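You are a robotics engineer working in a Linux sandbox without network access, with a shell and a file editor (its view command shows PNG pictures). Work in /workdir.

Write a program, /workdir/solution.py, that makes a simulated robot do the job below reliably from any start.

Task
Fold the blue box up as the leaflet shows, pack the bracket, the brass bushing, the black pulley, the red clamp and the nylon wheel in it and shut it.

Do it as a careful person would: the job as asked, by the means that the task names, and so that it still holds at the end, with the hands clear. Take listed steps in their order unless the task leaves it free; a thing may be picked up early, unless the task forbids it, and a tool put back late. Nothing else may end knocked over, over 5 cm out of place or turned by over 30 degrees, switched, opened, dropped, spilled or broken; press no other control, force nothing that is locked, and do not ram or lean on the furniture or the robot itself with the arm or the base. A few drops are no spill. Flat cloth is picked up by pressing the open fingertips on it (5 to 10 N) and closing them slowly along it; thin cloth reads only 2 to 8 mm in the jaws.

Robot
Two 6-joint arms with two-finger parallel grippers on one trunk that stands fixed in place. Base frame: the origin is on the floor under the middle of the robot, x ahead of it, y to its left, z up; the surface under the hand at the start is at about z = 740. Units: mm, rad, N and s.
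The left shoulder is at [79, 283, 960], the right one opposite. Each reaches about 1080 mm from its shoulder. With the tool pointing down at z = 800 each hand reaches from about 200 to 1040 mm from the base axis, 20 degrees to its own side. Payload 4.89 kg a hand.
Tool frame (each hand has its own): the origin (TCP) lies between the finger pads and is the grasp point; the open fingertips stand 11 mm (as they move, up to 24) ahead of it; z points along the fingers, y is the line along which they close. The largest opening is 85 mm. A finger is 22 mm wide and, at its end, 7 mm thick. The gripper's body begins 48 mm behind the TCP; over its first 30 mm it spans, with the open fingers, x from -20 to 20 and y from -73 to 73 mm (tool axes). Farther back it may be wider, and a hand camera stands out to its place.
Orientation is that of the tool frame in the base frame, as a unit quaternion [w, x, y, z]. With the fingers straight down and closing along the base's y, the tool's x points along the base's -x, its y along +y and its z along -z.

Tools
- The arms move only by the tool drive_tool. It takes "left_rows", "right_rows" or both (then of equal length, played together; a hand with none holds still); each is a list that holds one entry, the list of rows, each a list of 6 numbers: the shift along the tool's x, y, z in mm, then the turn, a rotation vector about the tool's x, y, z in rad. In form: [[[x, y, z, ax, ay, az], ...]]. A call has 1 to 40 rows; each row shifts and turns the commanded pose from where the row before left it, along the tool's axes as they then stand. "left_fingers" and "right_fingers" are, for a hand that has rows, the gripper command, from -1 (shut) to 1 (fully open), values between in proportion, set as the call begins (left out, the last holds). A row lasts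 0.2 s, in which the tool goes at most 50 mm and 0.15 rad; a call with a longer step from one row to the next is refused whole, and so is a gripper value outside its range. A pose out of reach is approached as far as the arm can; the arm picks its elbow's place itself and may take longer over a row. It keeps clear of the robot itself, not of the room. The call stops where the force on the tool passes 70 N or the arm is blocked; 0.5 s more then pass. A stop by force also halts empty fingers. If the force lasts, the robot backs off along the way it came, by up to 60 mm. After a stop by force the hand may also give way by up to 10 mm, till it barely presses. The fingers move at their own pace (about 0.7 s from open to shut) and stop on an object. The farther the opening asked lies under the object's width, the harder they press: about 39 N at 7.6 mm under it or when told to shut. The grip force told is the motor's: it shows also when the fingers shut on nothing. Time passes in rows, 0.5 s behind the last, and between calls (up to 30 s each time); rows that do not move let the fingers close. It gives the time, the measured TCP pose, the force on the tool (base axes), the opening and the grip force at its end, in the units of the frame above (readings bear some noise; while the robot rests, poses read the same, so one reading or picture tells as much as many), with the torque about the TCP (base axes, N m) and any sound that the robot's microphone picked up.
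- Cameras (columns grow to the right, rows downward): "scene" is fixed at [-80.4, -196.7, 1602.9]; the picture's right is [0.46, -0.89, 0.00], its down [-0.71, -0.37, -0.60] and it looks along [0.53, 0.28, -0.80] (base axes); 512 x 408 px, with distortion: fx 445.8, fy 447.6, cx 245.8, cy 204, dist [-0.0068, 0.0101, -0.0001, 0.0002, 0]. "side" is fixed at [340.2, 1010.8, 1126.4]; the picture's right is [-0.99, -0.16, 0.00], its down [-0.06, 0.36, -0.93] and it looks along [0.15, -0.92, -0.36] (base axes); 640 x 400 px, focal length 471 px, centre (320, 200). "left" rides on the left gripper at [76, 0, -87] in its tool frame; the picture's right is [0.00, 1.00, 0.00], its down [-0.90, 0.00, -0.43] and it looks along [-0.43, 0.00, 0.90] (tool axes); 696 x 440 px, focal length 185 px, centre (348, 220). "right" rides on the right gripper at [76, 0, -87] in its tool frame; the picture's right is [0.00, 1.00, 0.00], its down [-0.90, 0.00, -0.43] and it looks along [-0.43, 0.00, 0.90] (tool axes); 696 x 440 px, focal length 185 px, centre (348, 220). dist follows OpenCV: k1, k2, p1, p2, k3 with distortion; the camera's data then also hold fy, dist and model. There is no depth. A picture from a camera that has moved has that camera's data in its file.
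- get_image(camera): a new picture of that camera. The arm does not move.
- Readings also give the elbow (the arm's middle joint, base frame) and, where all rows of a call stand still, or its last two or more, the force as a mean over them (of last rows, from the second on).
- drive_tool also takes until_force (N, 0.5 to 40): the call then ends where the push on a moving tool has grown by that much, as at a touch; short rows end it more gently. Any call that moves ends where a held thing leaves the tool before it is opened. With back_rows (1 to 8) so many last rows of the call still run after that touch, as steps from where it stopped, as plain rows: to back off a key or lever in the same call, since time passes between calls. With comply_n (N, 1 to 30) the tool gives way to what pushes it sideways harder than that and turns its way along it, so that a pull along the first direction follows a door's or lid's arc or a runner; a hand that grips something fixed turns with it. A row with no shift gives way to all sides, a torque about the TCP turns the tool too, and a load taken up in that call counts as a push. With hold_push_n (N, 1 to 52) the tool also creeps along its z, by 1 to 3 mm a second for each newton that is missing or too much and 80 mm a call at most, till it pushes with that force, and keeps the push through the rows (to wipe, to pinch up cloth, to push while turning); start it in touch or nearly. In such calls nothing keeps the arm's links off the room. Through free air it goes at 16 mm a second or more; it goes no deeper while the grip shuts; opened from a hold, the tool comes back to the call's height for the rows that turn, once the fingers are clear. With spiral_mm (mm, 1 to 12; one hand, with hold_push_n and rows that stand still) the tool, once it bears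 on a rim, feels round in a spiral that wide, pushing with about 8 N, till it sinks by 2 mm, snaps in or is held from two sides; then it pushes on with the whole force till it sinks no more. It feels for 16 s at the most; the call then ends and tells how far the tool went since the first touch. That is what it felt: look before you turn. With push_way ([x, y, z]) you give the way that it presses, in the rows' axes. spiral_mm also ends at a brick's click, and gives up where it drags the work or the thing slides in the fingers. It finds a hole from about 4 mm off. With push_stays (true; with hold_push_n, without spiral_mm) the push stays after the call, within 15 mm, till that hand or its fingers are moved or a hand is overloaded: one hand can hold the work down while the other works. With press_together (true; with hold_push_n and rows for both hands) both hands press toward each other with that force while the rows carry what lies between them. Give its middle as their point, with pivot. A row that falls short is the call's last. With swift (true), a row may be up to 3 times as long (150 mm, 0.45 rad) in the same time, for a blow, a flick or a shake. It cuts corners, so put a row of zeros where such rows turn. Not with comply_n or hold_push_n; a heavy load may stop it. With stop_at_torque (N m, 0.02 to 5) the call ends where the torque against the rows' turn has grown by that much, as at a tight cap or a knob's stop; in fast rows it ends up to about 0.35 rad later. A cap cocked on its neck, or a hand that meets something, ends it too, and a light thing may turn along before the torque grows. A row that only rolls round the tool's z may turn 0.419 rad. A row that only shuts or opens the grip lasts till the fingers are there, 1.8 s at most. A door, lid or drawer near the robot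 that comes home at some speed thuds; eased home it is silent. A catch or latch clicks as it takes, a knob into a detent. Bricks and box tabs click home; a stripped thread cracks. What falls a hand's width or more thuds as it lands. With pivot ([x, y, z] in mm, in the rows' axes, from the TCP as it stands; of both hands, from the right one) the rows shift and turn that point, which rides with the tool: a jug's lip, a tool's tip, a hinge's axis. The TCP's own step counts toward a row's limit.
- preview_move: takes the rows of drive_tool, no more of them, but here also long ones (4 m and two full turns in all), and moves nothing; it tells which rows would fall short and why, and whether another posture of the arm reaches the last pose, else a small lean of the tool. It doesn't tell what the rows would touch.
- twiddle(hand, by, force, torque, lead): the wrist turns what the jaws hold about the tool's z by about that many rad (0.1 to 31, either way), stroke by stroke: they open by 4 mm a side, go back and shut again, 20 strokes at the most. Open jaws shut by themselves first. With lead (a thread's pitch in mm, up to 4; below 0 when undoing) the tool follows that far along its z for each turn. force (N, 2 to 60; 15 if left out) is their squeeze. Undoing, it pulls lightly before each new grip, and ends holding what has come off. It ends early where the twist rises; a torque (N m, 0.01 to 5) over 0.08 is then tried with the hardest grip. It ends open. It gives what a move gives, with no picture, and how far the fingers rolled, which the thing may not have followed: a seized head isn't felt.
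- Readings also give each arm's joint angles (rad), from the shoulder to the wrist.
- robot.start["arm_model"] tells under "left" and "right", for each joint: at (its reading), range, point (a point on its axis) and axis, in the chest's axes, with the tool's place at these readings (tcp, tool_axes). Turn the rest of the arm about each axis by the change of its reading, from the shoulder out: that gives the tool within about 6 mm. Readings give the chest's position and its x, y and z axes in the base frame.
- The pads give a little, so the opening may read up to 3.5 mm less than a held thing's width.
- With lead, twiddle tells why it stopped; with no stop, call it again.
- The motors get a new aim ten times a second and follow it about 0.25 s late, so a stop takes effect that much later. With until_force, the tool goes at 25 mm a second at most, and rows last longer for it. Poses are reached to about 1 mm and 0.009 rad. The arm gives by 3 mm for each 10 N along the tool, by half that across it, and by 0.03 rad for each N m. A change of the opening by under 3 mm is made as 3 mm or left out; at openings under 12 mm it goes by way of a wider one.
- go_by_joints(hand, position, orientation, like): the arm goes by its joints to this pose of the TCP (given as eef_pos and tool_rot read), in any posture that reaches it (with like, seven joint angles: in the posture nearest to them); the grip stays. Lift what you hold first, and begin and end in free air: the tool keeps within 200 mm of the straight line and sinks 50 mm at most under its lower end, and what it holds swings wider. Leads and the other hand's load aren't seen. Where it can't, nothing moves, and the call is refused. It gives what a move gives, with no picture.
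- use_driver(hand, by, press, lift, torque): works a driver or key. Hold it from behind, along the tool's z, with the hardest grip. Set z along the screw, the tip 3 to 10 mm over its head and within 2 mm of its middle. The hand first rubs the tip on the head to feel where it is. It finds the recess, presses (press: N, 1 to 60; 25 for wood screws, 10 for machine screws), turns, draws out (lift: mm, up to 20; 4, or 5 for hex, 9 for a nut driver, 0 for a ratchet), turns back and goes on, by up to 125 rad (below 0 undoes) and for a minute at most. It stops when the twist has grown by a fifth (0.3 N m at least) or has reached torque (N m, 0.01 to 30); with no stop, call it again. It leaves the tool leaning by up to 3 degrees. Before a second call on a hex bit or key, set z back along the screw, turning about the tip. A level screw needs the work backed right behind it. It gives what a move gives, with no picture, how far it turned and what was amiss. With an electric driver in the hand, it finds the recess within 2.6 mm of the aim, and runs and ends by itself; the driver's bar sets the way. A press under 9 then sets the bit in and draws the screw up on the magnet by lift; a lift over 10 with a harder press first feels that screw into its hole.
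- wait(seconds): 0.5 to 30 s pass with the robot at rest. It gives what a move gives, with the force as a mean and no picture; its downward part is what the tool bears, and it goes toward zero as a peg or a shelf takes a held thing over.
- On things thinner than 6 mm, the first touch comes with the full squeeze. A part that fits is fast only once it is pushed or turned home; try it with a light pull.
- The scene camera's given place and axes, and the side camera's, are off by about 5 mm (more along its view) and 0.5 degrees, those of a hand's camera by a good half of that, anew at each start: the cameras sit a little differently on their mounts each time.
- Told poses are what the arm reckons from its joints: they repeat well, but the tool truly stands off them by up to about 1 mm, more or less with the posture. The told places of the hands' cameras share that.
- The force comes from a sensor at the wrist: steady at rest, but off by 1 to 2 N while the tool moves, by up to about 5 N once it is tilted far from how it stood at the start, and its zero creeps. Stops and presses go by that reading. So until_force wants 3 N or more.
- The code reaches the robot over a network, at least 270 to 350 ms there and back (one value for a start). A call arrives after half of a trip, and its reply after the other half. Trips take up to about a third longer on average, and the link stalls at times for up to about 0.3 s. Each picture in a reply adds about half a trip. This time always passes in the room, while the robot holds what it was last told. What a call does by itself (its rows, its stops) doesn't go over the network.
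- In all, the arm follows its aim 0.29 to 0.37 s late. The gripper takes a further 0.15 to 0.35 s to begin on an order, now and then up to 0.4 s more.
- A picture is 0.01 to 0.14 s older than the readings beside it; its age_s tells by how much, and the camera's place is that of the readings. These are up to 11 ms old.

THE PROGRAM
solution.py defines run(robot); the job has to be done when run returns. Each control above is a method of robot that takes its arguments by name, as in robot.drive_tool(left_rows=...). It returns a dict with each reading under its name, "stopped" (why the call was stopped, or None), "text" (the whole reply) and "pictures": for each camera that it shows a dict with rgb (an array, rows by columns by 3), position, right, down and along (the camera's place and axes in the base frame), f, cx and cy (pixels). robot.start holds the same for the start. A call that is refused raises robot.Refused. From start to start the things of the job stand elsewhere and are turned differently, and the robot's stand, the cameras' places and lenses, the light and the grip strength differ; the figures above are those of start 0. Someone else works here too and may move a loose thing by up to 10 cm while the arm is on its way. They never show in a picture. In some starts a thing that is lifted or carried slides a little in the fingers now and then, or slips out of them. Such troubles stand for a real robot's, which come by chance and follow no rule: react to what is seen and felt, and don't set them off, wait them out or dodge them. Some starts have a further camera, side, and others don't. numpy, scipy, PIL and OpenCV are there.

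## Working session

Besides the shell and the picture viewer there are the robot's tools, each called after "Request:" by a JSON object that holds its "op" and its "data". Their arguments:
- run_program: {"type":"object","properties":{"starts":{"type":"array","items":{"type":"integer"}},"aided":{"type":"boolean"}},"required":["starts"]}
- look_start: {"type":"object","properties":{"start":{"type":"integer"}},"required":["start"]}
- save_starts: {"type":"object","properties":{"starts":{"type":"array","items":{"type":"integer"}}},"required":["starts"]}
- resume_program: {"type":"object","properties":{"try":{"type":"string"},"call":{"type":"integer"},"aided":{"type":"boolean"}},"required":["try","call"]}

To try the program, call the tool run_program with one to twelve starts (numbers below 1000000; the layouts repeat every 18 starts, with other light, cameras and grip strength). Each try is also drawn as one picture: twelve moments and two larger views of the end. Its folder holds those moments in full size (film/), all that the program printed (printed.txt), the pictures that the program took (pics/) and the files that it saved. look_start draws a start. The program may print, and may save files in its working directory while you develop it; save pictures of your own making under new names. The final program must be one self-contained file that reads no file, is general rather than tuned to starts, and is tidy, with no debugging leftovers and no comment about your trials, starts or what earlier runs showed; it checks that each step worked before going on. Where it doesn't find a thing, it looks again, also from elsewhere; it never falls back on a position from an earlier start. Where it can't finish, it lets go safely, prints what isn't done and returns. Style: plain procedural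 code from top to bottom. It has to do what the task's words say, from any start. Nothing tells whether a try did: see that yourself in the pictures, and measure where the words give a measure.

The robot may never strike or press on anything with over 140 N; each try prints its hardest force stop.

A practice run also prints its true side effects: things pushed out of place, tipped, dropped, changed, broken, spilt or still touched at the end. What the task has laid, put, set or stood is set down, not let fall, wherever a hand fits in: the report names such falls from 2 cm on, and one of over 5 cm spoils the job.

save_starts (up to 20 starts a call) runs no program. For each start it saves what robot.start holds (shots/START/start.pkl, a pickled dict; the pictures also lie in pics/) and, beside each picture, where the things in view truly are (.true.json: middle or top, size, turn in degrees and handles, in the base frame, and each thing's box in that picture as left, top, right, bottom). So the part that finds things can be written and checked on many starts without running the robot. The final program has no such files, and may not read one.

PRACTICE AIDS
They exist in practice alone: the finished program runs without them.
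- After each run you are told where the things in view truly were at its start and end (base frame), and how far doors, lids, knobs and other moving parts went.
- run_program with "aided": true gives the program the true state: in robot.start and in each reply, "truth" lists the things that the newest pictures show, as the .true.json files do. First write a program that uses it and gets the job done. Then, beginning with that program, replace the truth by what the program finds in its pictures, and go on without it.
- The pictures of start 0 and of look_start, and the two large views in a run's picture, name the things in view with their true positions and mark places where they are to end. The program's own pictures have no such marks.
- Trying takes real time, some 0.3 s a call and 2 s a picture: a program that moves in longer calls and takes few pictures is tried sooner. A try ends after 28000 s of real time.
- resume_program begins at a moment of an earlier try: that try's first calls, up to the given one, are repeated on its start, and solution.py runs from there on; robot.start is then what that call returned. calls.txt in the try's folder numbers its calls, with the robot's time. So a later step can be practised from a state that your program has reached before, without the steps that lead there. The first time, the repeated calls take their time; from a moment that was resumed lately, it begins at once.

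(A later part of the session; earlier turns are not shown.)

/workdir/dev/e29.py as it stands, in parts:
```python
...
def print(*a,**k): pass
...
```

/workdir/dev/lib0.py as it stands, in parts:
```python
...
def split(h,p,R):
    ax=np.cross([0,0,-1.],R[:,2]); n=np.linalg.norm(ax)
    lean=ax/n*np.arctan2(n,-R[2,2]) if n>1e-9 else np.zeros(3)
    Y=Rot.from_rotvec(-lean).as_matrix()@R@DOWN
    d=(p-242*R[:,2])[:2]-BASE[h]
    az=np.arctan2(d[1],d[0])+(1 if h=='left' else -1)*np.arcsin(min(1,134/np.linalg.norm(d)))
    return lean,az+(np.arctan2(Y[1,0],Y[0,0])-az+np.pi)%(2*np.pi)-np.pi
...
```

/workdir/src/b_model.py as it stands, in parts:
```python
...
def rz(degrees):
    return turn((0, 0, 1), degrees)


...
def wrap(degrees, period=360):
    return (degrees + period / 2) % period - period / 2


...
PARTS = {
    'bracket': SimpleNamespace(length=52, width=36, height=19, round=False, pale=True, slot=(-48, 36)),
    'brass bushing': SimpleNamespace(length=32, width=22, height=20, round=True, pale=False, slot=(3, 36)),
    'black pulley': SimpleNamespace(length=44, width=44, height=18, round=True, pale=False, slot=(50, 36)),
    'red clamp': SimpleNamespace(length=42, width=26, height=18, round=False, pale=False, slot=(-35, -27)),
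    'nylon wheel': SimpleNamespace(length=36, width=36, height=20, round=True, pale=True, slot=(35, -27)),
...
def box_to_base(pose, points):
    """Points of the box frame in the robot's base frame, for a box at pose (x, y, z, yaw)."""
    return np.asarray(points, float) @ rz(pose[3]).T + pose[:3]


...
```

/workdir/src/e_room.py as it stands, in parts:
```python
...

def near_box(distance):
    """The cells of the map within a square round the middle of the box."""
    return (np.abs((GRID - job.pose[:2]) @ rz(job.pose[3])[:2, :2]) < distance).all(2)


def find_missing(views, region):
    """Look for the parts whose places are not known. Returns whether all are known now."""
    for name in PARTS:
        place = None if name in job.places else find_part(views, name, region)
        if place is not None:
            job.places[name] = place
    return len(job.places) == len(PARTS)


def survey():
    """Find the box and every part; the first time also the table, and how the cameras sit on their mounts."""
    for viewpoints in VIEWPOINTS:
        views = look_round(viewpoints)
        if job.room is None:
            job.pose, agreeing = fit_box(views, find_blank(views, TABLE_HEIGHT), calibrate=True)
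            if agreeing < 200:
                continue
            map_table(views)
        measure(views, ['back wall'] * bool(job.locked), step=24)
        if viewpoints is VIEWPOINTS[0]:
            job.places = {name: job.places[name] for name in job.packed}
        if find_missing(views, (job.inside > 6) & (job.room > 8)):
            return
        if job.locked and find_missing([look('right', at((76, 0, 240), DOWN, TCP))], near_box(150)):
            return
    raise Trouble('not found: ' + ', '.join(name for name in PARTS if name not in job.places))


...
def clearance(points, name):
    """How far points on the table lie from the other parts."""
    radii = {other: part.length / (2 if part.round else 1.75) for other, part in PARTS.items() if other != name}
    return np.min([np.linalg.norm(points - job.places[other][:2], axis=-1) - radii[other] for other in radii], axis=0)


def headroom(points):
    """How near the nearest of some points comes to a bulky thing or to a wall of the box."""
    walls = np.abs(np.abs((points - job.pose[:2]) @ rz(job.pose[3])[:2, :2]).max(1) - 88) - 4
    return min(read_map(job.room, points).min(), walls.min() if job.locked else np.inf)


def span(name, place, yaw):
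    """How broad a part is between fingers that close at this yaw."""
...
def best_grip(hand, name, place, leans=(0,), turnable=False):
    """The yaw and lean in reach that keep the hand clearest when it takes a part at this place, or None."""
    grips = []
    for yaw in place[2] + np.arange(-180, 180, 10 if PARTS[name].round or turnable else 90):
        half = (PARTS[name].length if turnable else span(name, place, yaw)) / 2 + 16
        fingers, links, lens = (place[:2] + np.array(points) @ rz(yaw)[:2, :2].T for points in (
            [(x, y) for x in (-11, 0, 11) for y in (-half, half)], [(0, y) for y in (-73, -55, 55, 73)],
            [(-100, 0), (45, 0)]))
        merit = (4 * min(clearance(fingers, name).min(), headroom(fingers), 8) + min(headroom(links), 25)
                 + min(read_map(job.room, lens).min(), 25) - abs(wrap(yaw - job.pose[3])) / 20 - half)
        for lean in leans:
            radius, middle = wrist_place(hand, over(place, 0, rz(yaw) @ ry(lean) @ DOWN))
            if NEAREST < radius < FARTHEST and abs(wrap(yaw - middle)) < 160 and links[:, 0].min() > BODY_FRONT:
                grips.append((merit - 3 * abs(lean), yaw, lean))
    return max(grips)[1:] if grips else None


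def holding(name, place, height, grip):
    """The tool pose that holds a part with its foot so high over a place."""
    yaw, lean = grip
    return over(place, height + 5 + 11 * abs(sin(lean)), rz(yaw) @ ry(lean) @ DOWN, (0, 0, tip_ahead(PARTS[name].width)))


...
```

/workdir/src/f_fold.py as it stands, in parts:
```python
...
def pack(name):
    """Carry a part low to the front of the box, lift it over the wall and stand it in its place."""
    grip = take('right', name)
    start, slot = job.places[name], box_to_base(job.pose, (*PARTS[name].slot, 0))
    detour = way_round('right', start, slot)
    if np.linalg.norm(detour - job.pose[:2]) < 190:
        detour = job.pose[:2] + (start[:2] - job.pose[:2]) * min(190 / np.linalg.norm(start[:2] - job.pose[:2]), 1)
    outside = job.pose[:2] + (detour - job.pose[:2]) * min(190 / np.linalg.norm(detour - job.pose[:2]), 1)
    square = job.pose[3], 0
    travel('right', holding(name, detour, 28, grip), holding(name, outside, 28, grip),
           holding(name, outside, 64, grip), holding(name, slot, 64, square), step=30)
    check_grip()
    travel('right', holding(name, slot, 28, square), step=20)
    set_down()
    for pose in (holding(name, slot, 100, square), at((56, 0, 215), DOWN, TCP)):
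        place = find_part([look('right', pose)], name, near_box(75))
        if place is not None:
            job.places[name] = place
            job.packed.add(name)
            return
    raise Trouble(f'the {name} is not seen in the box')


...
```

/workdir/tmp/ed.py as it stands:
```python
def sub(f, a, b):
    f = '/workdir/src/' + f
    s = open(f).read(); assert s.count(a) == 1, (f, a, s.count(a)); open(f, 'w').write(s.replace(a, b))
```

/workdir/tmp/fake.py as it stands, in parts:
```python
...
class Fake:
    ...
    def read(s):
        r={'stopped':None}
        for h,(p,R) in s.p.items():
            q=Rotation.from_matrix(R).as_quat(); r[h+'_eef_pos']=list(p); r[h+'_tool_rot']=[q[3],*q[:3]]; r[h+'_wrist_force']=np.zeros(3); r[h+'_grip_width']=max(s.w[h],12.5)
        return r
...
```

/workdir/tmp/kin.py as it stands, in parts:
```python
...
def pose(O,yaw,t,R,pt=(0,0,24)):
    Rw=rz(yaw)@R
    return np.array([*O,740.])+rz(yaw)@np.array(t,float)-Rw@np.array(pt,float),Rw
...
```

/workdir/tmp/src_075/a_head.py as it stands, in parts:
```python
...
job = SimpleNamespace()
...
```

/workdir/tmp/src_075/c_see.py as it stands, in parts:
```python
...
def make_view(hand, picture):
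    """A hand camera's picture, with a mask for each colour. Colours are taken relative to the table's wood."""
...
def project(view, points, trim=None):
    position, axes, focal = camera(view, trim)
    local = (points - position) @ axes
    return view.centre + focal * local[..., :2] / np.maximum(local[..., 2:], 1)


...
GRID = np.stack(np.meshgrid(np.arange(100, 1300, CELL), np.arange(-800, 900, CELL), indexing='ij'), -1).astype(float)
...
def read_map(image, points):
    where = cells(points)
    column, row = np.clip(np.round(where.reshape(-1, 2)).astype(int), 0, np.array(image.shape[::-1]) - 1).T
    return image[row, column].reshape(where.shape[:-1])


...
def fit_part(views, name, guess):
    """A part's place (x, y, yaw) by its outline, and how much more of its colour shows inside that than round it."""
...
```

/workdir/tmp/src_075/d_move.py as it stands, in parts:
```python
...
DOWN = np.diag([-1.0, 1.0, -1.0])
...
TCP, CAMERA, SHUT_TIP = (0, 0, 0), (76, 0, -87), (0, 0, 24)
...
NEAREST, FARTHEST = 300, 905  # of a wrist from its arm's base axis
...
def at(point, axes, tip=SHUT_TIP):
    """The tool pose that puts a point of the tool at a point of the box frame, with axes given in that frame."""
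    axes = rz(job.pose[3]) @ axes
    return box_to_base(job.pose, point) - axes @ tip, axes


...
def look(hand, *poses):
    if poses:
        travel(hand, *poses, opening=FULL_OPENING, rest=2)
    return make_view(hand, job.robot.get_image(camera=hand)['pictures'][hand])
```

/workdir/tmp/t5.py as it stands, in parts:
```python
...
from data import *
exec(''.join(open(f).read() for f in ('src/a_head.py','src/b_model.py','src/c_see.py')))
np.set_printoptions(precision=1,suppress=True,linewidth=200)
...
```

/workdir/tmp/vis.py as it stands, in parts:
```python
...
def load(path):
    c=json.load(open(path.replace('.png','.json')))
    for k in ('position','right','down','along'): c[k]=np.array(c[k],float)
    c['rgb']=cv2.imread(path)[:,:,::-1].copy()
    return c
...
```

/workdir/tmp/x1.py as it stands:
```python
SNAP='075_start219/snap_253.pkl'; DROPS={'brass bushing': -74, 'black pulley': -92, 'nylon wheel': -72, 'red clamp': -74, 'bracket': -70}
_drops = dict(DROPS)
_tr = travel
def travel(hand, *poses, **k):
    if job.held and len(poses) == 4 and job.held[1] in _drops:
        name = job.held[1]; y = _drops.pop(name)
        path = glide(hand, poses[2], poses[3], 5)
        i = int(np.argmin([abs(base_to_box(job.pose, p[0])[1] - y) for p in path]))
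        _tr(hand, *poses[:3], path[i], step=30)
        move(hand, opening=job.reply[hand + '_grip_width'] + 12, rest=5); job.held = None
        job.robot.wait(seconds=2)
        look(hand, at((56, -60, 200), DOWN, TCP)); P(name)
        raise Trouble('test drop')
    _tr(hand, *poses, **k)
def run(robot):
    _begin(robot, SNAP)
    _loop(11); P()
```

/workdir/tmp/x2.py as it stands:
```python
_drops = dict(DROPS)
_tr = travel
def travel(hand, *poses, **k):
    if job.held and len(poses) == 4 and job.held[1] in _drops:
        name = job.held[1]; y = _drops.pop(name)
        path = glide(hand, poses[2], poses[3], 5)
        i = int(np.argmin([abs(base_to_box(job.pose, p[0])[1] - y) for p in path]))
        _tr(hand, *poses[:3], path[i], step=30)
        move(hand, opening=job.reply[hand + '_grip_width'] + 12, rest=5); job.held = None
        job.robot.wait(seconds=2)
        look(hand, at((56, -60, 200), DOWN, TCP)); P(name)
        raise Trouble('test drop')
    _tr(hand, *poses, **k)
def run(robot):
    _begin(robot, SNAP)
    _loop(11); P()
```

```bash
cd /workdir && grep -vE "PIC|look_round|withdraw" runs/078_start219/log.txt | cut -c1-120 | sed -n '8,60p'
```

```text
#7 761s pack R [-10.  -70.2  68.3] F [-0.7 -0.1 -1. ] w 36.1   
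#8 763s pack R [ -9.9 -70.4  70.1] F [-0.6 -0.  -0.3] w 48.4   
#10 768s pack>look R [ 55.8 -60.5 189.9] F [-1.7  0.5 -0.2] w 85.1   
== PARTS bracket bracket:[ -3.1 -35.   13. ] yaw -17.0 tilt 180
== TROUBLE test drop
== survey [496.2 126.7 739.  -11.4] err [-1.8 -1.3  0.6] true lf=66 wt=90 fw=89 iw=89 llw=96 rlw=95 rs=91 rbe=92 ls=91 l
== STEP 11 packing the bracket after call 27
#28 816s pack>take>look R [ -6.  -32.6  71.3] F [-1.2 -0.1  0.1] w 85.1   
#30 819s pack>take R [ -3.5 -34.5  32.8] F [-1.6 -0.5  0.5] w 54.3   
#31 821s pack>take>descend R [ -3.2 -34.   12.3] F [-0.9  0.1  1.3] w 54.3 stopped in row 6 (right hand): the force on t
== take right bracket [486.  94. -16.]
== TROUBLE something lies in the way of the fingers
== survey [496.1 126.8 739.  -11.5] err [-1.9 -1.2  0.5] true lf=66 wt=90 fw=89 iw=89 llw=96 rlw=95 rs=91 rbe=92 ls=91 l
== STEP 11 packing the bracket after call 47
#48 869s pack>take>look R [ -6.1 -31.8  72.6] F [-0.9 -0.3  0.3] w 85.1   
#50 874s pack>take R [ -2.5 -33.4  37.8] F [-1.7 -0.3  0.4] w 70.3   
#51 876s pack>take>descend R [ -2.3 -33.4  12.8] F [-1.2  0.5  0.8] w 70.3   
#52 878s pack>take R [ -2.3 -33.4   8.7] F [-1.3 -0.1  0.7] w 52.1   
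#53 880s pack>take R [ -2.6 -33.4  36.4] F [-1.   0.2 -1.7] w 52.1   
== take right bracket [487.5  94.  -16. ]
#54 884s pack R [-48.7  36.9  72.6] F [-1.3  0.2  0.1] w 52.1   
#55 885s pack R [-48.1  36.1  35.3] F [-1.6 -0.2 -0.4] w 52.1   
#56 888s pack>set_down R [-48.1  35.9   8.7] F [-1.4  0.5  1.1] w 52.1 stopped in row 9 (right hand): the force on the t
#57 890s pack>set_down R [-48.1  35.8  11.4] F [-1.2  0.1  0.5] w 64.1   
#58 892s pack>set_down>rise R [-48.3  35.9 106. ] F [-0.9 -0.3  0.4] w 64.1   
#59 894s pack>look R [-47.3  36.  117.1] F [-1.2 -0.1  0.2] w 85.1   
== STEP 12 packing the brass bushing after call 60
#61 896s pack>take>rise R [-47.2  36.7 172.8] F [-1.6 -0.5 -0.1] w 85.1   
#62 900s pack>take>look R [ 199.7 -388.4   75. ] F [-0.9  0.3  0.9] w 85.1   
#64 903s pack>take R [ 201.6 -385.4   32.9] F [-1.6 -0.2  0.3] w 50.1   
#65 905s pack>take>descend R [ 201.9 -385.2    8.2] F [-1.2  0.3  0.6] w 50.1   
#66 907s pack>take R [ 201.9 -385.2    5.2] F [-1.1  0.5  0.7] w 22.4   
#67 909s pack>take R [ 201.4 -385.6   32.9] F [-1.  -0.  -0.7] w 22.4   
== take right brass bushing [ 617. -291.    0.]
#68 913s pack R [ 55.7 -74.8  67.4] F [-1.6  0.2 -0.3] w 22.1   
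#69 915s pack R [ 55.8 -75.   68.4] F [-1.2  0.1  0.2] w 34.4   
#71 920s pack>look R [ 56.2 -59.8 189.4] F [-1.3  0.  -0.1] w 85.1   
== PARTS brass bushing brass bushing:[ 54.3 -62.2  17. ] yaw 17.0 tilt 103
== TROUBLE test drop
#89 967s survey>look R [ 74.2  -0.4 225.7] F [-1.3 -0.2  0.1] w 85.1   
== survey [496.2 126.6 739.  -11.6] err [-1.8 -1.4  0.4] true lf=66 wt=90 fw=89 iw=89 llw=96 rlw=95 rs=91 rbe=92 ls=91 l
== STEP 12 packing the brass bushing after call 90
#91 970s pack>take>look R [ 57.6 -66.4  72.9] F [-1.2 -0.7  0.3] w 85.1   
#93 973s pack>take R [ 61.7 -61.7  33.3] F [-1.8  0.  -0.2] w 50.4   
#94 975s pack>take>descend R [ 61.7 -61.7   8.2] F [-1.5 -0.2  0.3] w 50.4   
#95 982s pack>take R [ 61.5 -60.9   6.1] F [-0.8 -0.2  0.3] w 28.8   
#96 983s pack>take R [ 61.5 -61.4  32.8] F [-1.5  0.1 -1.6] w 28.8   
== take right brass bushing [544.  54.   0.]
#97 986s pack R [ 2.8 36.2 68.9] F [-0.8  0.3 -1.6] w 28.8   
#98 987s pack R [ 3.2 35.9 32.6] F [-1.5 -0.2 -1.4] w 28.8   
#99 990s pack>set_down R [ 3.2 36.7  6.1] F [-1.9  0.2  0.7] w 28.8 stopped in row 9 (right hand): the force on the tool
#100 992s pack>set_down R [ 3.2 36.7  7.3] F [-1.9  0.2  0.5] w 41.2   
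#101 994s pack>set_down>rise R [  3.1  36.4 102. ] F [-1.7 -0.  -0.4] w 41.2   
```

```bash
cd /workdir && awk '/PARTS nylon/{f=1} f' runs/078_start219/log.txt | grep -vE "PIC|look_round|withdraw" | cut -c1-120 | head -30; grep "== survey" runs/078_start219/log.txt | tail -2 | sed 's/true.*{/{/'
```

```text
== PARTS nylon wheel nylon wheel:[  3.7 -19.9  14. ] yaw 50.0 tilt 180
== TROUBLE test drop
== survey [460.2 244.1 739.  -11.4] err [-1.8 -1.9 -0.4] true lf=66 wt=90 fw=89 iw=90 llw=96 rlw=95 rs=91 rbe=91 ls=91 l
== STEP 15 packing the nylon wheel after call 218
#219 1270s pack>take>look R [  3.9 -19.4  70.8] F [-1.   0.4  0.3] w 85.1   
#221 1273s pack>take R [  3.9 -19.5  33. ] F [-0.8 -0.3  0.5] w 54.3   
#222 1274s pack>take>descend R [  4.4 -18.8  28.5] F [-1.5  0.7  0.5] w 54.3 stopped in row 3 (right hand): the force on
== take right nylon wheel [460.5 224.    0. ]
== TROUBLE something lies in the way of the fingers
== survey [460.3 244.2 739.  -11.5] err [-1.7 -1.8 -0.5] true lf=66 wt=90 fw=89 iw=90 llw=96 rlw=95 rs=91 rbe=91 ls=91 l
== STEP 15 packing the nylon wheel after call 238
#239 1323s pack>take>look R [  4.3 -16.3  72.3] F [-1.9  0.   0.7] w 85.1   
#241 1325s pack>take R [  4.4 -20.   32.8] F [-1.1  0.7  0.8] w 54.3   
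#242 1326s pack>take>descend R [  4.5 -19.6  27.2] F [-1.1  0.5  0.5] w 54.3 stopped in row 3 (right hand): the force on
== take right nylon wheel [461. 224.   0.]
== TROUBLE something lies in the way of the fingers
== survey [460.3 244.2 739.  -11.4] err [-1.7 -1.8 -0.4] true lf=66 wt=90 fw=89 iw=90 llw=96 rlw=95 rs=91 rbe=91 ls=91 l
== STEP 15 packing the nylon wheel after call 258
#259 1375s pack>take>look R [  3.3 -17.   71.9] F [-1.9  0.4  1.1] w 85.1   
#261 1377s pack>take R [  5.7 -18.7  32.6] F [-1.4  0.3  0.7] w 54.3   
#262 1379s pack>take>descend R [  5.8 -18.8   7.6] F [-1.8  0.5  0.4] w 54.3   
#263 1382s pack>take R [  5.8 -18.8   4.9] F [-1.9  0.5  0.3] w 35.3   
#264 1383s pack>take R [  5.4 -18.8  33.3] F [-1.4  0.4 -0.6] w 35.3   
== take right nylon wheel [461.  224.5   0. ]
#265 1386s pack R [ 35.8 -27.1  69.2] F [-2.   1.1  0.6] w 35.3   
#266 1388s pack R [ 35.8 -27.1  33. ] F [-1.6  0.4  0.4] w 35.3   
#267 1391s pack>set_down R [ 35.8 -27.2   5. ] F [-1.4  0.   1.6] w 35.3 stopped in row 9 (right hand): the force on the
#268 1393s pack>set_down R [ 35.8 -27.2   6.6] F [-1.4  0.5  0.7] w 47.3   
#269 1395s pack>set_down>rise R [ 35.7 -27.  102.6] F [-1.4  0.9 -0.1] w 47.3   
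#270 1397s pack>look R [ 34.8 -27.1 116.7] F [-1.6  0.9  0.3] w 85.1   
== survey [460.3 244.2 739.  -11.5] err [-1.7 -1.8 -0.5] {'red clamp': array([424., 224.,  78.]), 'bracket': array([456., 171.,  80.]), 'black pulley': array([519., 269.,   0.]), 'brass bushing': array([507., 172.,   0.]), 'nylon wheel': array([460., 226.,   0.])}
== survey [460.3 244.2 739.  -11.4] err [-1.7 -1.8 -0.4] {'red clamp': array([424., 224.,  78.]), 'bracket': array([456., 171.,  80.]), 'black pulley': array([519., 269.,   0.]), 'brass bushing': array([507., 172.,   0.]), 'nylon wheel': array([459.5, 226.5,   0. ])}
```

```bash
cd /workdir && awk '/^#101 /{f=1} f' runs/078_start219/log.txt | grep -vE "PIC|look_round" | cut -c1-130 | head -64
```

```text
#101 994s pack>set_down>rise R [  3.1  36.4 102. ] F [-1.7 -0.  -0.4] w 41.2   
#102 996s pack>look R [  3.1  35.7 118.1] F [-1.2  0.5  0.4] w 85.1   
== STEP 13 packing the black pulley after call 103
#104 998s pack>take>rise R [  3.4  35.6 173.4] F [-1.1  0.1  0.1] w 85.1   
#105 1002s pack>take>look R [ 145.8 -312.    70.9] F [-1.4  0.2  0.5] w 85.1   
#107 1005s pack>take R [ 149.  -310.8   33.4] F [-1.5  0.1 -0.4] w 62.4   
#108 1007s pack>take>descend R [ 149.2 -310.9    8.5] F [-1.6  0.2  0.8] w 62.4   
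#109 1009s pack>take R [ 149.2 -310.9    5. ] F [-1.9  0.1  1. ] w 43.1   
#110 1011s pack>take R [ 148.9 -311.    32.3] F [-1.6 -0.1 -0.1] w 43.1   
== take right black pulley [ 579. -208.    0.]
#111 1014s pack R [ 70.5 -91.8  68.7] F [-1.2 -0.7 -0.1] w 43.1   
#112 1017s pack R [ 70.6 -91.9  70.9] F [-1.  -0.7  0.4] w 54.9   
#114 1022s pack>look R [ 57.4 -59.3 188.9] F [-2.1 -0.   0.1] w 84.8   
== PARTS black pulley black pulley:[ 70.  -93.5  10. ] yaw 88.0 tilt 0
== TROUBLE test drop
#116 1023s withdraw>rise R [ 57.3 -59.2 213. ] F [-1.3  0.   0.3] w 84.8   
#117 1027s withdraw>park R [ 107.9 -617.8  329.2] F [-1.6 -0.4  0.4] w 84.8   
== survey [460.4 244.2 739.  -11.4] err [-1.6 -1.8 -0.4] true lf=66 wt=90 fw=89 iw=90 llw=96 rlw=95 rs=91 rbe=91 ls=91 lbe=91 bw=3
== STEP 13 packing the black pulley after call 131
#132 1069s pack>take>look R [ 128.  -201.4   70. ] F [-1.6  0.3  0.7] w 84.8   
#134 1072s pack>take R [ 129.1 -202.2   32.4] F [-1.7 -0.5  0.8] w 61.9   
#135 1074s pack>take>descend R [ 129.1 -202.2    7.9] F [-1.1 -0.   0.5] w 61.9   
#136 1076s pack>take R [ 129.1 -202.2    4.6] F [-1.7 -0.2  3. ] w 43.1   
#137 1078s pack>take R [ 128.9 -202.5   32.3] F [-1.5 -0.1 -0.3] w 43.1   
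== take right black pulley [546.5  21.    0. ]
#138 1081s pack R [51.  35.8 68.7] F [-1.2 -0.5 -0.5] w 43.1   
#139 1083s pack R [51.1 36.  32.2] F [-1.4  0.   0.5] w 43.1   
#140 1086s pack>set_down R [51.  36.1  7.4] F [-1.5  0.3  0.9] w 43.1 stopped in row 9 (right hand): the force on the tool changed
#141 1088s pack>set_down R [51.  36.1  9.4] F [-1.3  0.   0.6] w 54.9   
#142 1090s pack>set_down>rise R [ 51.   36.1 104.2] F [-1.  -0.2 -0.1] w 54.9   
#143 1091s pack>look R [ 51.1  35.8 115.5] F [-0.8 -0.3  0.2] w 84.8   
== STEP 14 packing the red clamp after call 144
#145 1093s pack>take>rise R [ 50.9  36.4 173.3] F [-1.2  0.4  0.4] w 84.8   
#146 1098s pack>take>look R [  36.4 -405.8   73. ] F [-1.5  0.2  0.7] w 84.8   
#148 1100s pack>take R [  35.1 -405.8   32.4] F [-1.7 -0.3  0.5] w 44.0   
#149 1102s pack>take>descend R [  35.1 -405.6    7.1] F [-1.4 -0.4  0.5] w 44.0   
#150 1105s pack>take R [  35.2 -405.5    5.4] F [-1.5 -0.3  0.5] w 26.0   
#151 1106s pack>take R [  35.  -405.6   33.1] F [-1.8 -0.2  0. ] w 26.0   
== take right red clamp [ 414.5 -161.   -72. ]
#152 1111s pack R [-23.6 -74.4  70.3] F [-1.6 -0.5 -0.3] w 26.0   
#153 1113s pack R [-23.6 -74.8  71.5] F [-1.2 -0.5  0.3] w 38.4   
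#155 1118s pack>look R [ 56.2 -60.6 189.3] F [-1.8  0.4  0.2] w 84.8   
== PARTS red clamp red clamp:[-10.8 -59.5  17. ] yaw 171.0 tilt 90
== TROUBLE test drop
#157 1120s withdraw>rise R [ 56.2 -60.4 212.5] F [-1.9 -0.2  0.4] w 84.8   
#158 1124s withdraw>park R [ 162.8 -727.4  327. ] F [-1.5  0.5  0. ] w 84.8   
#173 1165s survey>look R [ 73.9  -0.8 225.6] F [-1.5 -0.1  0.4] w 84.8   
== survey [460.3 244.2 739.  -11.4] err [-1.7 -1.8 -0.4] true lf=66 wt=90 fw=89 iw=90 llw=96 rlw=95 rs=91 rbe=91 ls=91 lbe=91 bw=3
== STEP 14 packing the red clamp after call 174
#175 1169s pack>take>look R [-13.3 -61.8  72.7] F [-1.1  0.1  0.8] w 84.8   
#177 1171s pack>take>rise R [-13.2 -62.1 113.6] F [-1.3 -0.1  0.1] w 84.8   
#178 1173s pack>take>look R [ -5.1 -59.8  73. ] F [-1.   0.6  1. ] w 84.8   
#180 1177s pack>take R [ -4.3 -59.8  34.9] F [-1.3  0.2  0.7] w 59.9   
#181 1180s pack>take>descend R [ -4.6 -60.   10.3] F [-1.3  0.2  0.9] w 59.9   
#182 1182s pack>take R [ -4.8 -60.    7.1] F [-1.5  0.1  1. ] w 42.0   
#183 1184s pack>take R [ -4.  -60.1  34.3] F [-0.3  0.4 -0.4] w 42.0   
== take right red clamp [445. 186.  -8.]
#184 1188s pack R [-35.7 -26.6  70.4] F [-0.8 -0.5  0.2] w 42.0   
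#185 1189s pack R [-35.9 -27.1  34.5] F [-0.5  0.3 -0.3] w 42.0   
#186 1192s pack>set_down R [-35.7 -26.2   6.9] F [-0.9 -0.2  1. ] w 42.0 stopped in row 10 (right hand): the force on the tool cha
#187 1194s pack>set_down R [-35.7 -26.2   8.8] F [-1.1 -0.   0.9] w 53.5   
#188 1196s pack>set_down>rise R [-35.4 -26.1 103.6] F [-1.3  0.3  0.1] w 53.5   
#189 1198s pack>look R [-35.3 -27.2 117.6] F [-1.5  0.1 -0.1] w 85.1   
== STEP 15 packing the nylon wheel after call 190
```

```bash
cd /workdir && python - <<'E'
import sys; sys.path.insert(0,'tmp')
from ed import sub
s=open('src/b_model.py').read().replace(', 36)),', ', 32)),').replace(', -27)),', ', -28)),'); open('src/b_model.py','w').write(s)
sub('e_room.py', '''def near_box(distance):
    """The cells of the map within a square round the middle of the box."""
    return (np.abs((GRID - job.pose[:2]) @ rz(job.pose[3])[:2, :2]) < distance).all(2)
''', '''def beyond_walls(points):
    """How far points on the table lie outside the walls of the tray; less than zero inside."""
    return np.abs((points - job.pose[:2]) @ rz(job.pose[3])[:2, :2]).max(-1) - 88


def slot_of(name):
    """The place of a part in the box."""
    return np.array([*box_to_base(job.pose, (*PARTS[name].slot, 0))[:2], job.pose[3]])
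''')
sub('e_room.py', "near_box(150))", "beyond_walls(GRID) < 60)")
sub('f_fold.py', "near_box(75))", "beyond_walls(GRID) < -13)")
sub('e_room.py', "job.places = {name: job.places[name] for name in job.packed}", "job.places = {name: slot_of(name) for name in job.packed}")
sub('f_fold.py', "job.places[name], box_to_base(job.pose, (*PARTS[name].slot, 0))", "job.places[name], slot_of(name)")
sub('e_room.py', '''def headroom(points):
    """How near the nearest of some points comes to a bulky thing or to a wall of the box."""
    walls = np.abs(np.abs((points - job.pose[:2]) @ rz(job.pose[3])[:2, :2]).max(1) - 88) - 4
    return min(read_map(job.room, points).min(), walls.min() if job.locked else np.inf)


''', '')
sub('e_room.py', '''        fingers, links, lens = (place[:2] + np.array(points) @ rz(yaw)[:2, :2].T for points in (
            [(x, y) for x in (-11, 0, 11) for y in (-half, half)], [(0, y) for y in (-73, -55, 55, 73)],
            [(-100, 0), (45, 0)]))
        merit = (4 * min(clearance(fingers, name).min(), headroom(fingers), 8) + min(headroom(links), 25)
                 + min(read_map(job.room, lens).min(), 25) - abs(wrap(yaw - job.pose[3])) / 20 - half)
''', '''        fingers, knuckles, links, lens = (place[:2] + np.array(points) @ rz(yaw)[:2, :2].T for points in (
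            [(x, y) for x in (-11, 0, 11) for y in (-half, half)],
            [(x, y) for x in (-13, 13) for y in (-half - 14, half + 14)],
            [(0, y) for y in (-73, -55, 55, 73)], [(-100, 0), (45, 0)]))
        walls = (beyond_walls(knuckles) * np.sign(beyond_walls(place[:2]))).min() - 8 if job.locked else np.inf
        merit = (4 * min(clearance(fingers, name).min(), read_map(job.room, fingers).min(), walls, 8)
                 + min(read_map(job.room, links).min(), 25) + min(read_map(job.room, lens).min(), 25)
                 - abs(wrap(yaw - job.pose[3])) / 20 - half)
''')
E
grep -n "headroom" src/*.py; sed -n '/^def pack/,/^def on_lid/p' src/f_fold.py
(echo "SNAP='075_start219/snap_253.pkl'; DROPS={'brass bushing': -98, 'black pulley': -55, 'nylon wheel': -100, 'red clamp': -100, 'bracket': -62}"; cat tmp/x2.py) > tmp/x1.py && tmp/mk.sh tmp/x1.py
```

```text
def pack(name):
    """Carry a part low to the front of the box, lift it over the wall and stand it in its place."""
    grip = take('right', name)
    start, slot = job.places[name], slot_of(name)
    detour = way_round('right', start, slot)
    if np.linalg.norm(detour - job.pose[:2]) < 190:
        detour = job.pose[:2] + (start[:2] - job.pose[:2]) * min(190 / np.linalg.norm(start[:2] - job.pose[:2]), 1)
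    outside = job.pose[:2] + (detour - job.pose[:2]) * min(190 / np.linalg.norm(detour - job.pose[:2]), 1)
    square = job.pose[3], 0
    travel('right', holding(name, detour, 28, grip), holding(name, outside, 28, grip),
           holding(name, outside, 64, grip), holding(name, slot, 64, square), step=30)
    check_grip()
    travel('right', holding(name, slot, 28, square), step=20)
    set_down()
    for pose in (holding(name, slot, 100, square), at((56, 0, 215), DOWN, TCP)):
        place = find_part([look('right', pose)], name, beyond_walls(GRID) < -13)
        if place is not None:
            job.places[name] = place
            job.packed.add(name)
            return
    raise Trouble(f'the {name} is not seen in the box')


def on_lid(elevation, along, above):
```

Request:
{"op": "resume_program", "data": {"try": "075_start219", "call": 253, "aided": true}}

```text
start 219: the program ran to its end; ended at 1075 s after 140 calls; force stops 0; side effects: pk pulley was dropped, not set down; black pulley was let fall 6 cm into its place; picture: runs/079_start219/film.png
truly, at the start (base frame, mm): blue box middle [536.0, 132.0, 741.0], turned -12.0 degrees; bracket middle [490.0, -230.0, 749.0], turned -62.0 degrees; blue box inside top [536.0, 134.0, 743.0], turned -12.0 degrees; brass bushing middle [616.0, -291.0, 750.0], turned -84.0 degrees; black pulley middle [579.0, -208.0, 749.0], turned 100.0 degrees; red clamp middle [414.0, -160.0, 749.0], turned 107.0 degrees; nylon wheel middle [361.0, -27.0, 750.0], turned 13.0 degrees; box leaflet middle [800.0, 172.0, 873.0], turned -96.0 degrees; blue box right back ear middle [672.0, 216.0, 741.0], turned to 0.0 degrees (shut 90.0, open 0.0); blue box back wall middle [559.0, 241.0, 741.0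], turned to -0.0 degrees (shut 90.0, open 0.0); blue box right side middle [650.0, 108.0, 741.0], turned to 0.0 degrees (shut 90.0, open 0.0); blue box right lid wing middle [686.0, 326.0, 741.0], turned to 0.0 degrees (shut 90.0, open 0.0); blue box lid middle [581.0, 345.0, 741.0], turned to 0.0 degrees (shut 90.0, open 0.0); blue box left back ear middle [446.0, 264.0, 741.0], turned to 0.0 degrees (shut 90.0, open 0.0); blue box left side middle [422.0, 156.0, 741.0], turned to 0.0 degrees (shut 90.0, open 0.0); blue box right front ear middle [626.0, -2.0, 741.0], turned to -0.0 degrees (shut 90.0, open 0.0)
truly, at the end (base frame, mm): blue box middle [497.0, 129.0, 741.0], turned -12.0 degrees; bracket middle [449.0, 169.0, 761.0], turned -81.0 degrees; blue box inside top [497.0, 131.0, 743.0], turned -12.0 degrees; brass bushing middle [504.0, 158.0, 753.0], turned -80.0 degrees; black pulley middle [548.0, 62.0, 752.0], turned 87.0 degrees; red clamp middle [414.0, -160.0, 749.0], turned 107.0 degrees; nylon wheel middle [345.0, -108.0, 750.0], turned 13.0 degrees; blue box lid flap middle [551.0, 389.0, 872.0], turned to 66.0 degrees (shut 90.0, open 0.0); blue box left lid wing middle [453.0, 334.0, 828.0], turned to 95.6 degrees (shut 90.0, open 0.0); blue box lid middle [537.0, 323.0, 810.0], turned to -1.2 degrees (shut 90.0, open 0.0); black thumb nut middle [570.0, 578.0, 754.0], turned -90.0 degrees; green work shirt middle [635.0, -594.0, 781.0], its own corners (two of the hem, then the upper outer ends) [[499.0, -550.0, 742.0], [635.0, -576.0, 741.0], [549.0, -671.0, 743.0], [565.0, -515.0, 741.0]], the middle of its top edge [774.0, -603.0, 749.0], 13% lying open; blue box right lid wing middle [619.0, 299.0, 828.0], turned to 95.3 degrees (shut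 90.0, open 0.0); bronze half nut middle [618.0, 578.0, 761.0], turned -90.0 degrees; black thumb nut middle [570.0, 638.0, 754.0], turned -90.0 degrees; bronze half nut middle [618.0, 638.0, 761.0], turned -90.0 degrees
truly, parts that move: blue box right back ear turns from 90 (shut) to 0 (open) degrees: 0 at the start, 0 to 91.5 on the way, 91.5 at the end; blue box back wall turns from 90 (shut) to 0 (open) degrees: -0 at the start, -0 to 32.3 on the way, 32.3 at the end; blue box right side turns from 90 (shut) to 0 (open) degrees: 0 at the start, 0 to 91.1 on the way, 91.1 at the end; blue box right lid wing turns from 90 (shut) to 0 (open) degrees: 0 at the start, 0 to 95.3 on the way, 95.3 at the end; blue box lid turns from 90 (shut) to 0 (open) degrees: 0 at the start, -1.2 to 0 on the way, -1.2 at the end; blue box left back ear turns from 90 (shut) to 0 (open) degrees: 0 at the start, 0 to 93 on the way, 93 at the end; blue box left side turns from 90 (shut) to 0 (open) degrees: 0 at the start, 0 to 91.1 on the way, 91.1 at the end; blue box right front ear turns from 90 (shut) to 0 (open) degrees: -0 at the start, -0 to -0 on the way, -0 at the end
While packing the bracket: test drop
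While packing the brass bushing: stopped in row 9 (right hand): the held thing left the tool; the commanded pose is now the measured one
While packing the black pulley: test drop
While packing the black pulley: the black pulley is out of reach
While packing the black pulley: the black pulley is out of reach
While packing the black pulley: the black pulley is out of reach
Not done packing the black pulley
```

```bash
cd /workdir && grep -E "PARTS|TROUBLE|== take|== lid_angle" runs/079_start219/log.txt | cut -c1-330
```

```text
== take right bracket [ 489. -230.  -64.]
== PARTS bracket bracket:[  3.2 -45.9  22. ] yaw -26.0 tilt 90
== TROUBLE test drop
== take right bracket [491.  92. 134.]
== take right brass bushing [ 617.  -291.5    0. ]
== TROUBLE stopped in row 9 (right hand): the held thing left the tool; the commanded pose is now the measured one
== take right brass bushing [ 575.5 -119.5    0. ]
== take right black pulley [ 578.5 -208.     0. ]
== PARTS black pulley black pulley:[ 65.1 -53.8  13. ] yaw 87.0 tilt 0
== TROUBLE test drop
== take left black pulley [1109. -555.    0.]
== TROUBLE the black pulley is out of reach
== take left black pulley [1108. -556.    0.]
== TROUBLE the black pulley is out of reach
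== take left black pulley [1110. -555.    0.]
== TROUBLE the black pulley is out of reach
== PARTS  bracket:[-53.8  30.6  22. ] yaw -81.0 tilt 90 brass bushing:[ 2.3 31.1 14. ] yaw -80.0 tilt 0 black pulley:[ 65.1 -53.8  13. ] yaw 87.0 tilt 0 red clamp:[ -20.4 -298.6   10. ] yaw 107.0 tilt 0 nylon wheel:[ -98.6 -261.9   11. ] yaw 13.0 tilt 0
```

```bash
cd /workdir && ls runs/079_start219/pics | tail -24 | tr '\n' ' '; cat > tmp/t32.py <<'E'
import json, pickle, cv2, numpy as np, sys, glob
sys.path.insert(0, '/workdir'); import solution as S
def pic(f):
    d = json.load(open(f + '.json')); d['rgb'] = cv2.imread(f + '.png')[..., ::-1]; return d
S.job.__dict__.update(pickle.load(open('runs/075_start219/snap_253.pkl', 'rb'))[1])
files = sorted(f[:-4] for f in glob.glob('runs/079_start219/pics/*.png'))[-6:]
ims = []
for f in files:
    v = S.make_view(f.split('_')[-1], pic(f)); im = cv2.imread(f + '.png')
    p = S.project(v, np.array([1109, -555, 750.])); cv2.circle(im, tuple(int(x) for x in p), 12, (0, 0, 255), 1); ims.append(im)
cv2.imwrite('tmp/a.png', np.vstack([np.hstack(ims[i:i + 2]) for i in (0, 2, 4)]))
E
python tmp/t32.py
```

```text
420_left.json 420_left.png 422_left.json 422_left.png 424_left.json 424_left.png 428_right.json 428_right.png 430_right.json 430_right.png 432_right.json 432_right.png 435_left.json 435_left.png 437_left.json 437_left.png 439_left.json 439_left.png 442_right.json 442_right.png 444_right.json 444_right.png 446_right.json 446_right.png 
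```

View /workdir/tmp/a.png

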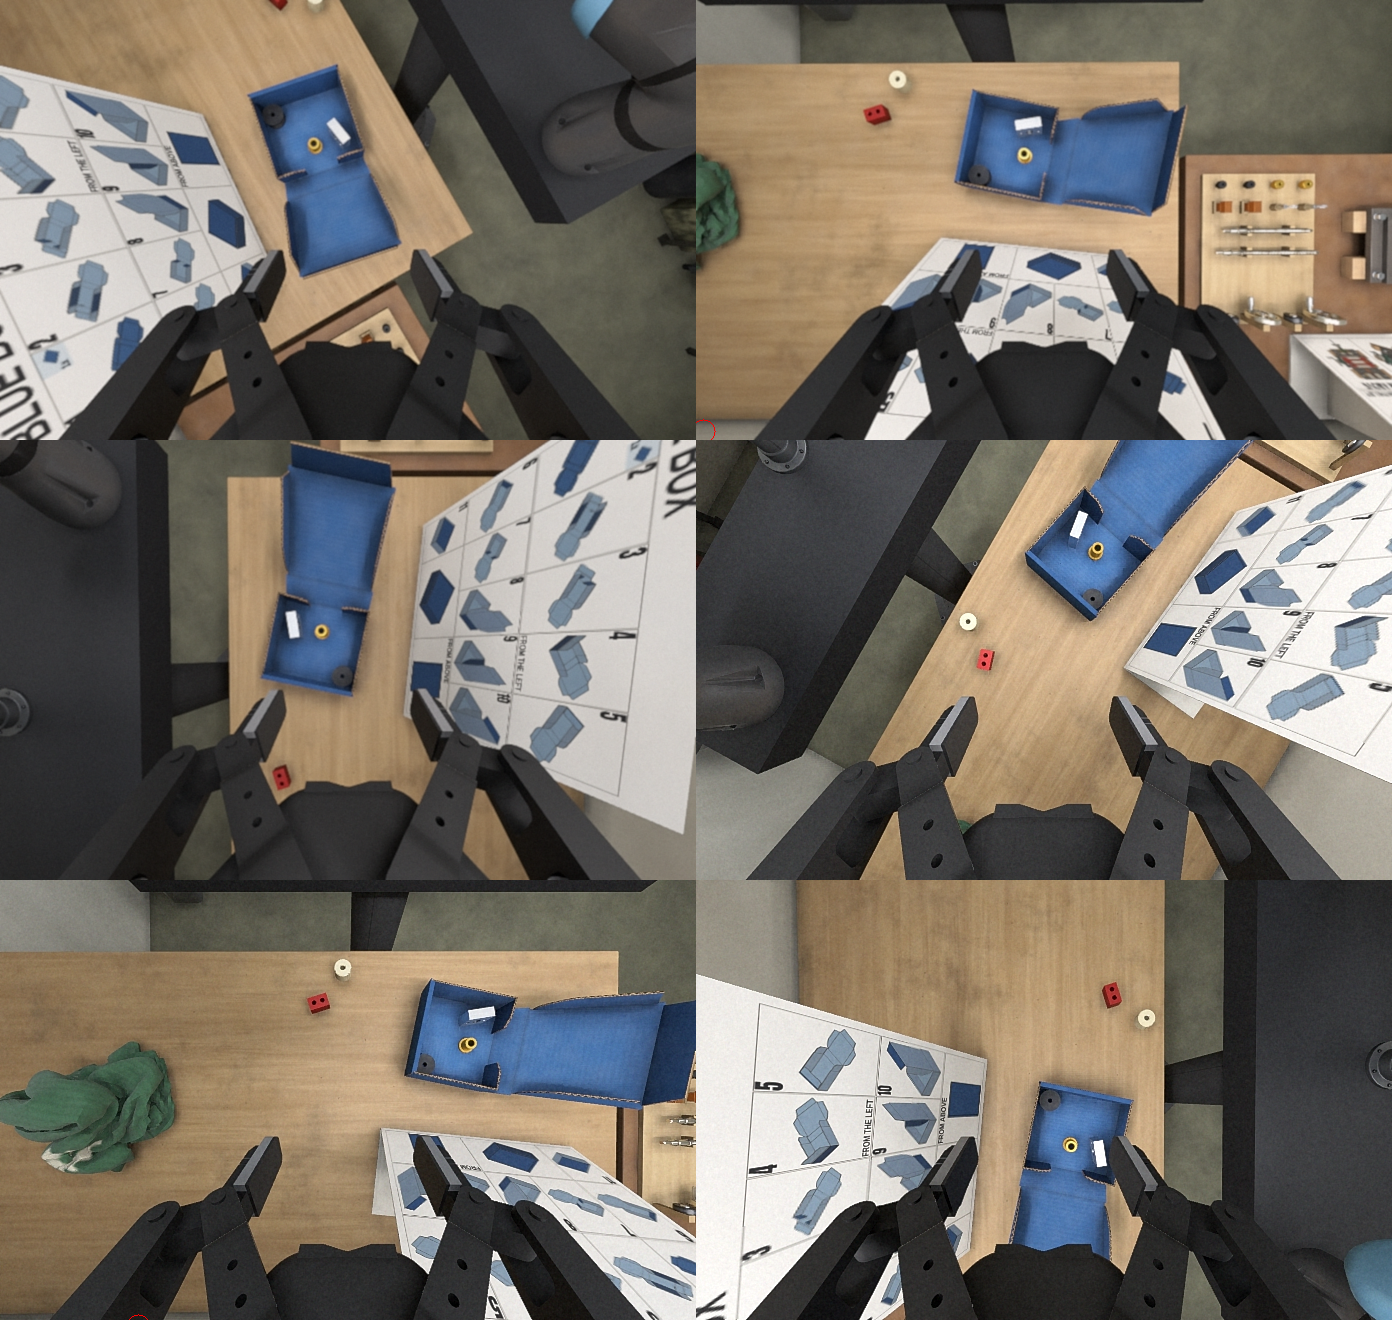

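```bash
cd /workdir && cat >> tmp/t32.py <<'E'
views = [S.make_view(f.split('_')[-1], pic(f)) for f in files]
S.job.places = {}
p = np.array([548, 62, 0.])
print('room', S.read_map(S.job.room, p), S.read_map(S.job.inside, p))
print(S.fit_part(views, 'black pulley', p), S.fit_part(views, 'black pulley', np.array([1109, -555, 0.])))
print([round(S.fit_part([v], 'black pulley', p)[1], 2) for v in views])
ims = []
for v, f in zip(views, files):
    c = S.project(v, np.array([548, 62, 760.])).astype(int)
    im = cv2.imread(f + '.png'); m = np.dstack([v.masks['blue'] * 255, v.masks['black pulley'] * 255, v.masks['wood'] * 200]).astype(np.uint8)
    ims.append(np.vstack([cv2.resize(x[c[1] - 30:c[1] + 30, c[0] - 30:c[0] + 30], None, fx=3, fy=3, interpolation=0) for x in (im, m)]))
    rgb = im[c[1] + 3:c[1] + 6, c[0] + 3:c[0] + 6, ::-1].mean((0, 1)); print(rgb)
cv2.imwrite('tmp/a.png', np.hstack(ims))
E
python tmp/t32.py
```

```text
room 135.82341477079717 254.0
(array([549. ,  61.5,   0. ]), 0.5902826676030997) (array([1110., -555.,    0.]), 0.6287006927753429)
[0.84, 0.7, 0.72, 0.56, 0.59, 0.74]
[56.6 57.4 61.7]
[65.8 66.8 72.8]
[56.3 56.  59.6]
[76.1 73.8 79.6]
[72.9 74.1 80.9]
[78.1 78.2 84.9]
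```

View /workdir/tmp/a.png

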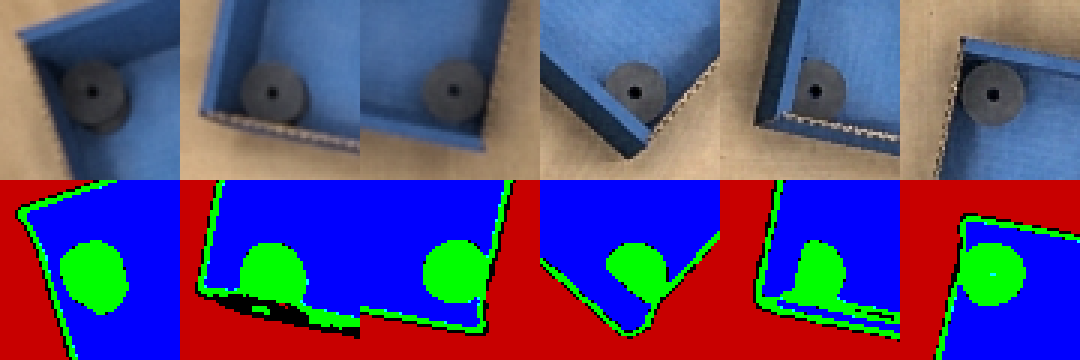

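```bash
cd /workdir && python - <<'E'
import sys; sys.path.insert(0,'tmp')
from ed import sub
sub('e_room.py', """        if find_missing(views, (job.inside > 6) & (job.room > 8)):
            return
        if job.locked and find_missing([look('right', at((76, 0, 240), DOWN, TCP))], beyond_walls(GRID) < 60):
            return
""", """        if job.locked:
            find_missing([look('right', at((76, 0, 240), DOWN, TCP))], beyond_walls(GRID) < 60)
        find_missing(views, (job.inside > 6) & (job.room > 8) & (reach < FARTHEST + 110))
        if len(job.places) == len(PARTS):
            return
""")
sub('e_room.py', """and how the cameras sit on their mounts.\"\"\"
""", """and how the cameras sit on their mounts.\"\"\"
    reach = np.min([np.linalg.norm(GRID - base, axis=2) for base in job.base.values()], axis=0)
""")
sub('e_room.py', '''    """Look for the parts whose places are not known. Returns whether all are known now."""
''', '''    """Look within a region of the map for the parts whose places are not known."""
''')
sub('e_room.py', """            job.places[name] = place
    return len(job.places) == len(PARTS)
""", """            job.places[name] = place
""")
sub('f_fold.py', '''    """Carry a part low to the front of the box, lift it over the wall and stand it in its place."""
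''', '''    """Carry a part low to the box, lift it over the middle of the front wall and stand it in its place."""
''')
sub('f_fold.py', """    square = job.pose[3], 0
    travel('right', holding(name, detour, 28, grip), holding(name, outside, 28, grip),
           holding(name, outside, 64, grip), holding(name, slot, 64, square), step=30)
""", """    front = box_to_base(job.pose, (0, -130, 0)) if beyond_walls(start[:2]) > 0 else start
    square = job.pose[3], 0
    travel('right', holding(name, detour, 28, grip), holding(name, outside, 28, grip), holding(name, outside, 64, grip),
           holding(name, front, 64, square), holding(name, slot, 64, square), step=30)
""")
E
sed -i 's/len(poses) == 4/len(poses) == 5/; s/glide(hand, poses\[2\], poses\[3\], 5)/glide(hand, poses[3], poses[4], 5)/; s/\*poses\[:3\]/*poses[:4]/' tmp/x2.py
(echo "SNAP='075_start219/snap_253.pkl'; DROPS={'brass bushing': -98, 'black pulley': -55, 'nylon wheel': -100, 'red clamp': -100, 'bracket': -100}"; cat tmp/x2.py) > tmp/x1.py && tmp/mk.sh tmp/x1.py
```

```text
(no output)
```

Request:
{"op": "resume_program", "data": {"try": "075_start219", "call": 253, "aided": true}}

```text
start 219: the program ran to its end; ended at 931 s after 73 calls; force stops 0; side effects: pk bracket was dropped, not set down; bracket was let fall 6 cm into its place; picture: runs/080_start219/film.png
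truly, at the start (base frame, mm): blue box middle [536.0, 132.0, 741.0], turned -12.0 degrees; bracket middle [490.0, -230.0, 749.0], turned -62.0 degrees; blue box inside top [536.0, 134.0, 743.0], turned -12.0 degrees; brass bushing middle [616.0, -291.0, 750.0], turned -84.0 degrees; black pulley middle [579.0, -208.0, 749.0], turned 100.0 degrees; red clamp middle [414.0, -160.0, 749.0], turned 107.0 degrees; nylon wheel middle [361.0, -27.0, 750.0], turned 13.0 degrees; box leaflet middle [800.0, 172.0, 873.0], turned -96.0 degrees; blue box right back ear middle [672.0, 216.0, 741.0], turned to 0.0 degrees (shut 90.0, open 0.0); blue box back wall middle [559.0, 241.0, 741.0], turned to -0.0 degrees (shut 90.0, open 0.0); blue box right side middle [650.0, 108.0, 741.0], turned to 0.0 degrees (shut 90.0, open 0.0); blue box right lid wing middle [686.0, 326.0, 741.0], turned to 0.0 degrees (shut 90.0, open 0.0); blue box lid middle [581.0, 345.0, 741.0], turned to 0.0 degrees (shut 90.0, open 0.0); blue box left back ear middle [446.0, 264.0, 741.0], turned to 0.0 degrees (shut 90.0, open 0.0); blue box left side middle [422.0, 156.0, 741.0], turned to 0.0 degrees (shut 90.0, open 0.0); blue box right front ear middle [626.0, -2.0, 741.0], turned to -0.0 degrees (shut 90.0, open 0.0)
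truly, at the end (base frame, mm): blue box middle [497.0, 132.0, 741.0], turned -12.0 degrees; bracket middle [447.0, 33.0, 749.0], turned -12.0 degrees; blue box inside top [498.0, 133.0, 743.0], turned -12.0 degrees; brass bushing middle [616.0, -291.0, 750.0], turned -84.0 degrees; black pulley middle [579.0, -208.0, 749.0], turned 100.0 degrees; red clamp middle [414.0, -160.0, 749.0], turned 107.0 degrees; nylon wheel middle [345.0, -108.0, 750.0], turned 13.0 degrees; blue box lid flap middle [553.0, 390.0, 872.0], turned to 66.0 degrees (shut 90.0, open 0.0); blue box left lid wing middle [454.0, 336.0, 828.0], turned to 95.6 degrees (shut 90.0, open 0.0); blue box lid middle [539.0, 325.0, 810.0], turned to -1.1 degrees (shut 90.0, open 0.0); black thumb nut middle [570.0, 578.0, 754.0], turned -90.0 degrees; blue box right lid wing middle [621.0, 300.0, 828.0], turned to 95.3 degrees (shut 90.0, open 0.0); green work shirt middle [635.0, -594.0, 781.0], its own corners (two of the hem, then the upper outer ends) [[499.0, -550.0, 742.0], [635.0, -576.0, 741.0], [549.0, -671.0, 743.0], [565.0, -515.0, 741.0]], the middle of its top edge [774.0, -603.0, 749.0], 13% lying open; bronze half nut middle [618.0, 578.0, 761.0], turned -90.0 degrees; black thumb nut middle [570.0, 638.0, 754.0], turned -90.0 degrees; bronze half nut middle [618.0, 638.0, 761.0], turned -90.0 degrees
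truly, parts that move: blue box right back ear turns from 90 (shut) to 0 (open) degrees: 0 at the start, 0 to 91.5 on the way, 91.5 at the end; blue box back wall turns from 90 (shut) to 0 (open) degrees: -0 at the start, -0 to 32.4 on the way, 32.4 at the end; blue box right side turns from 90 (shut) to 0 (open) degrees: 0 at the start, 0 to 91.1 on the way, 91.1 at the end; blue box right lid wing turns from 90 (shut) to 0 (open) degrees: 0 at the start, 0 to 95.3 on the way, 95.3 at the end; blue box lid turns from 90 (shut) to 0 (open) degrees: 0 at the start, -1.1 to 0 on the way, -1.1 at the end; blue box left back ear turns from 90 (shut) to 0 (open) degrees: 0 at the start, 0 to 93 on the way, 93 at the end; blue box left side turns from 90 (shut) to 0 (open) degrees: 0 at the start, 0 to 91.1 on the way, 91.1 at the end; blue box right front ear turns from 90 (shut) to 0 (open) degrees: -0 at the start, -0 to -0 on the way, -0 at the end
While packing the bracket: test drop
While packing the bracket: the bracket is not where it was
While packing the bracket: the bracket is not where it was
While packing the bracket: the bracket is not where it was
Not done packing the bracket
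```

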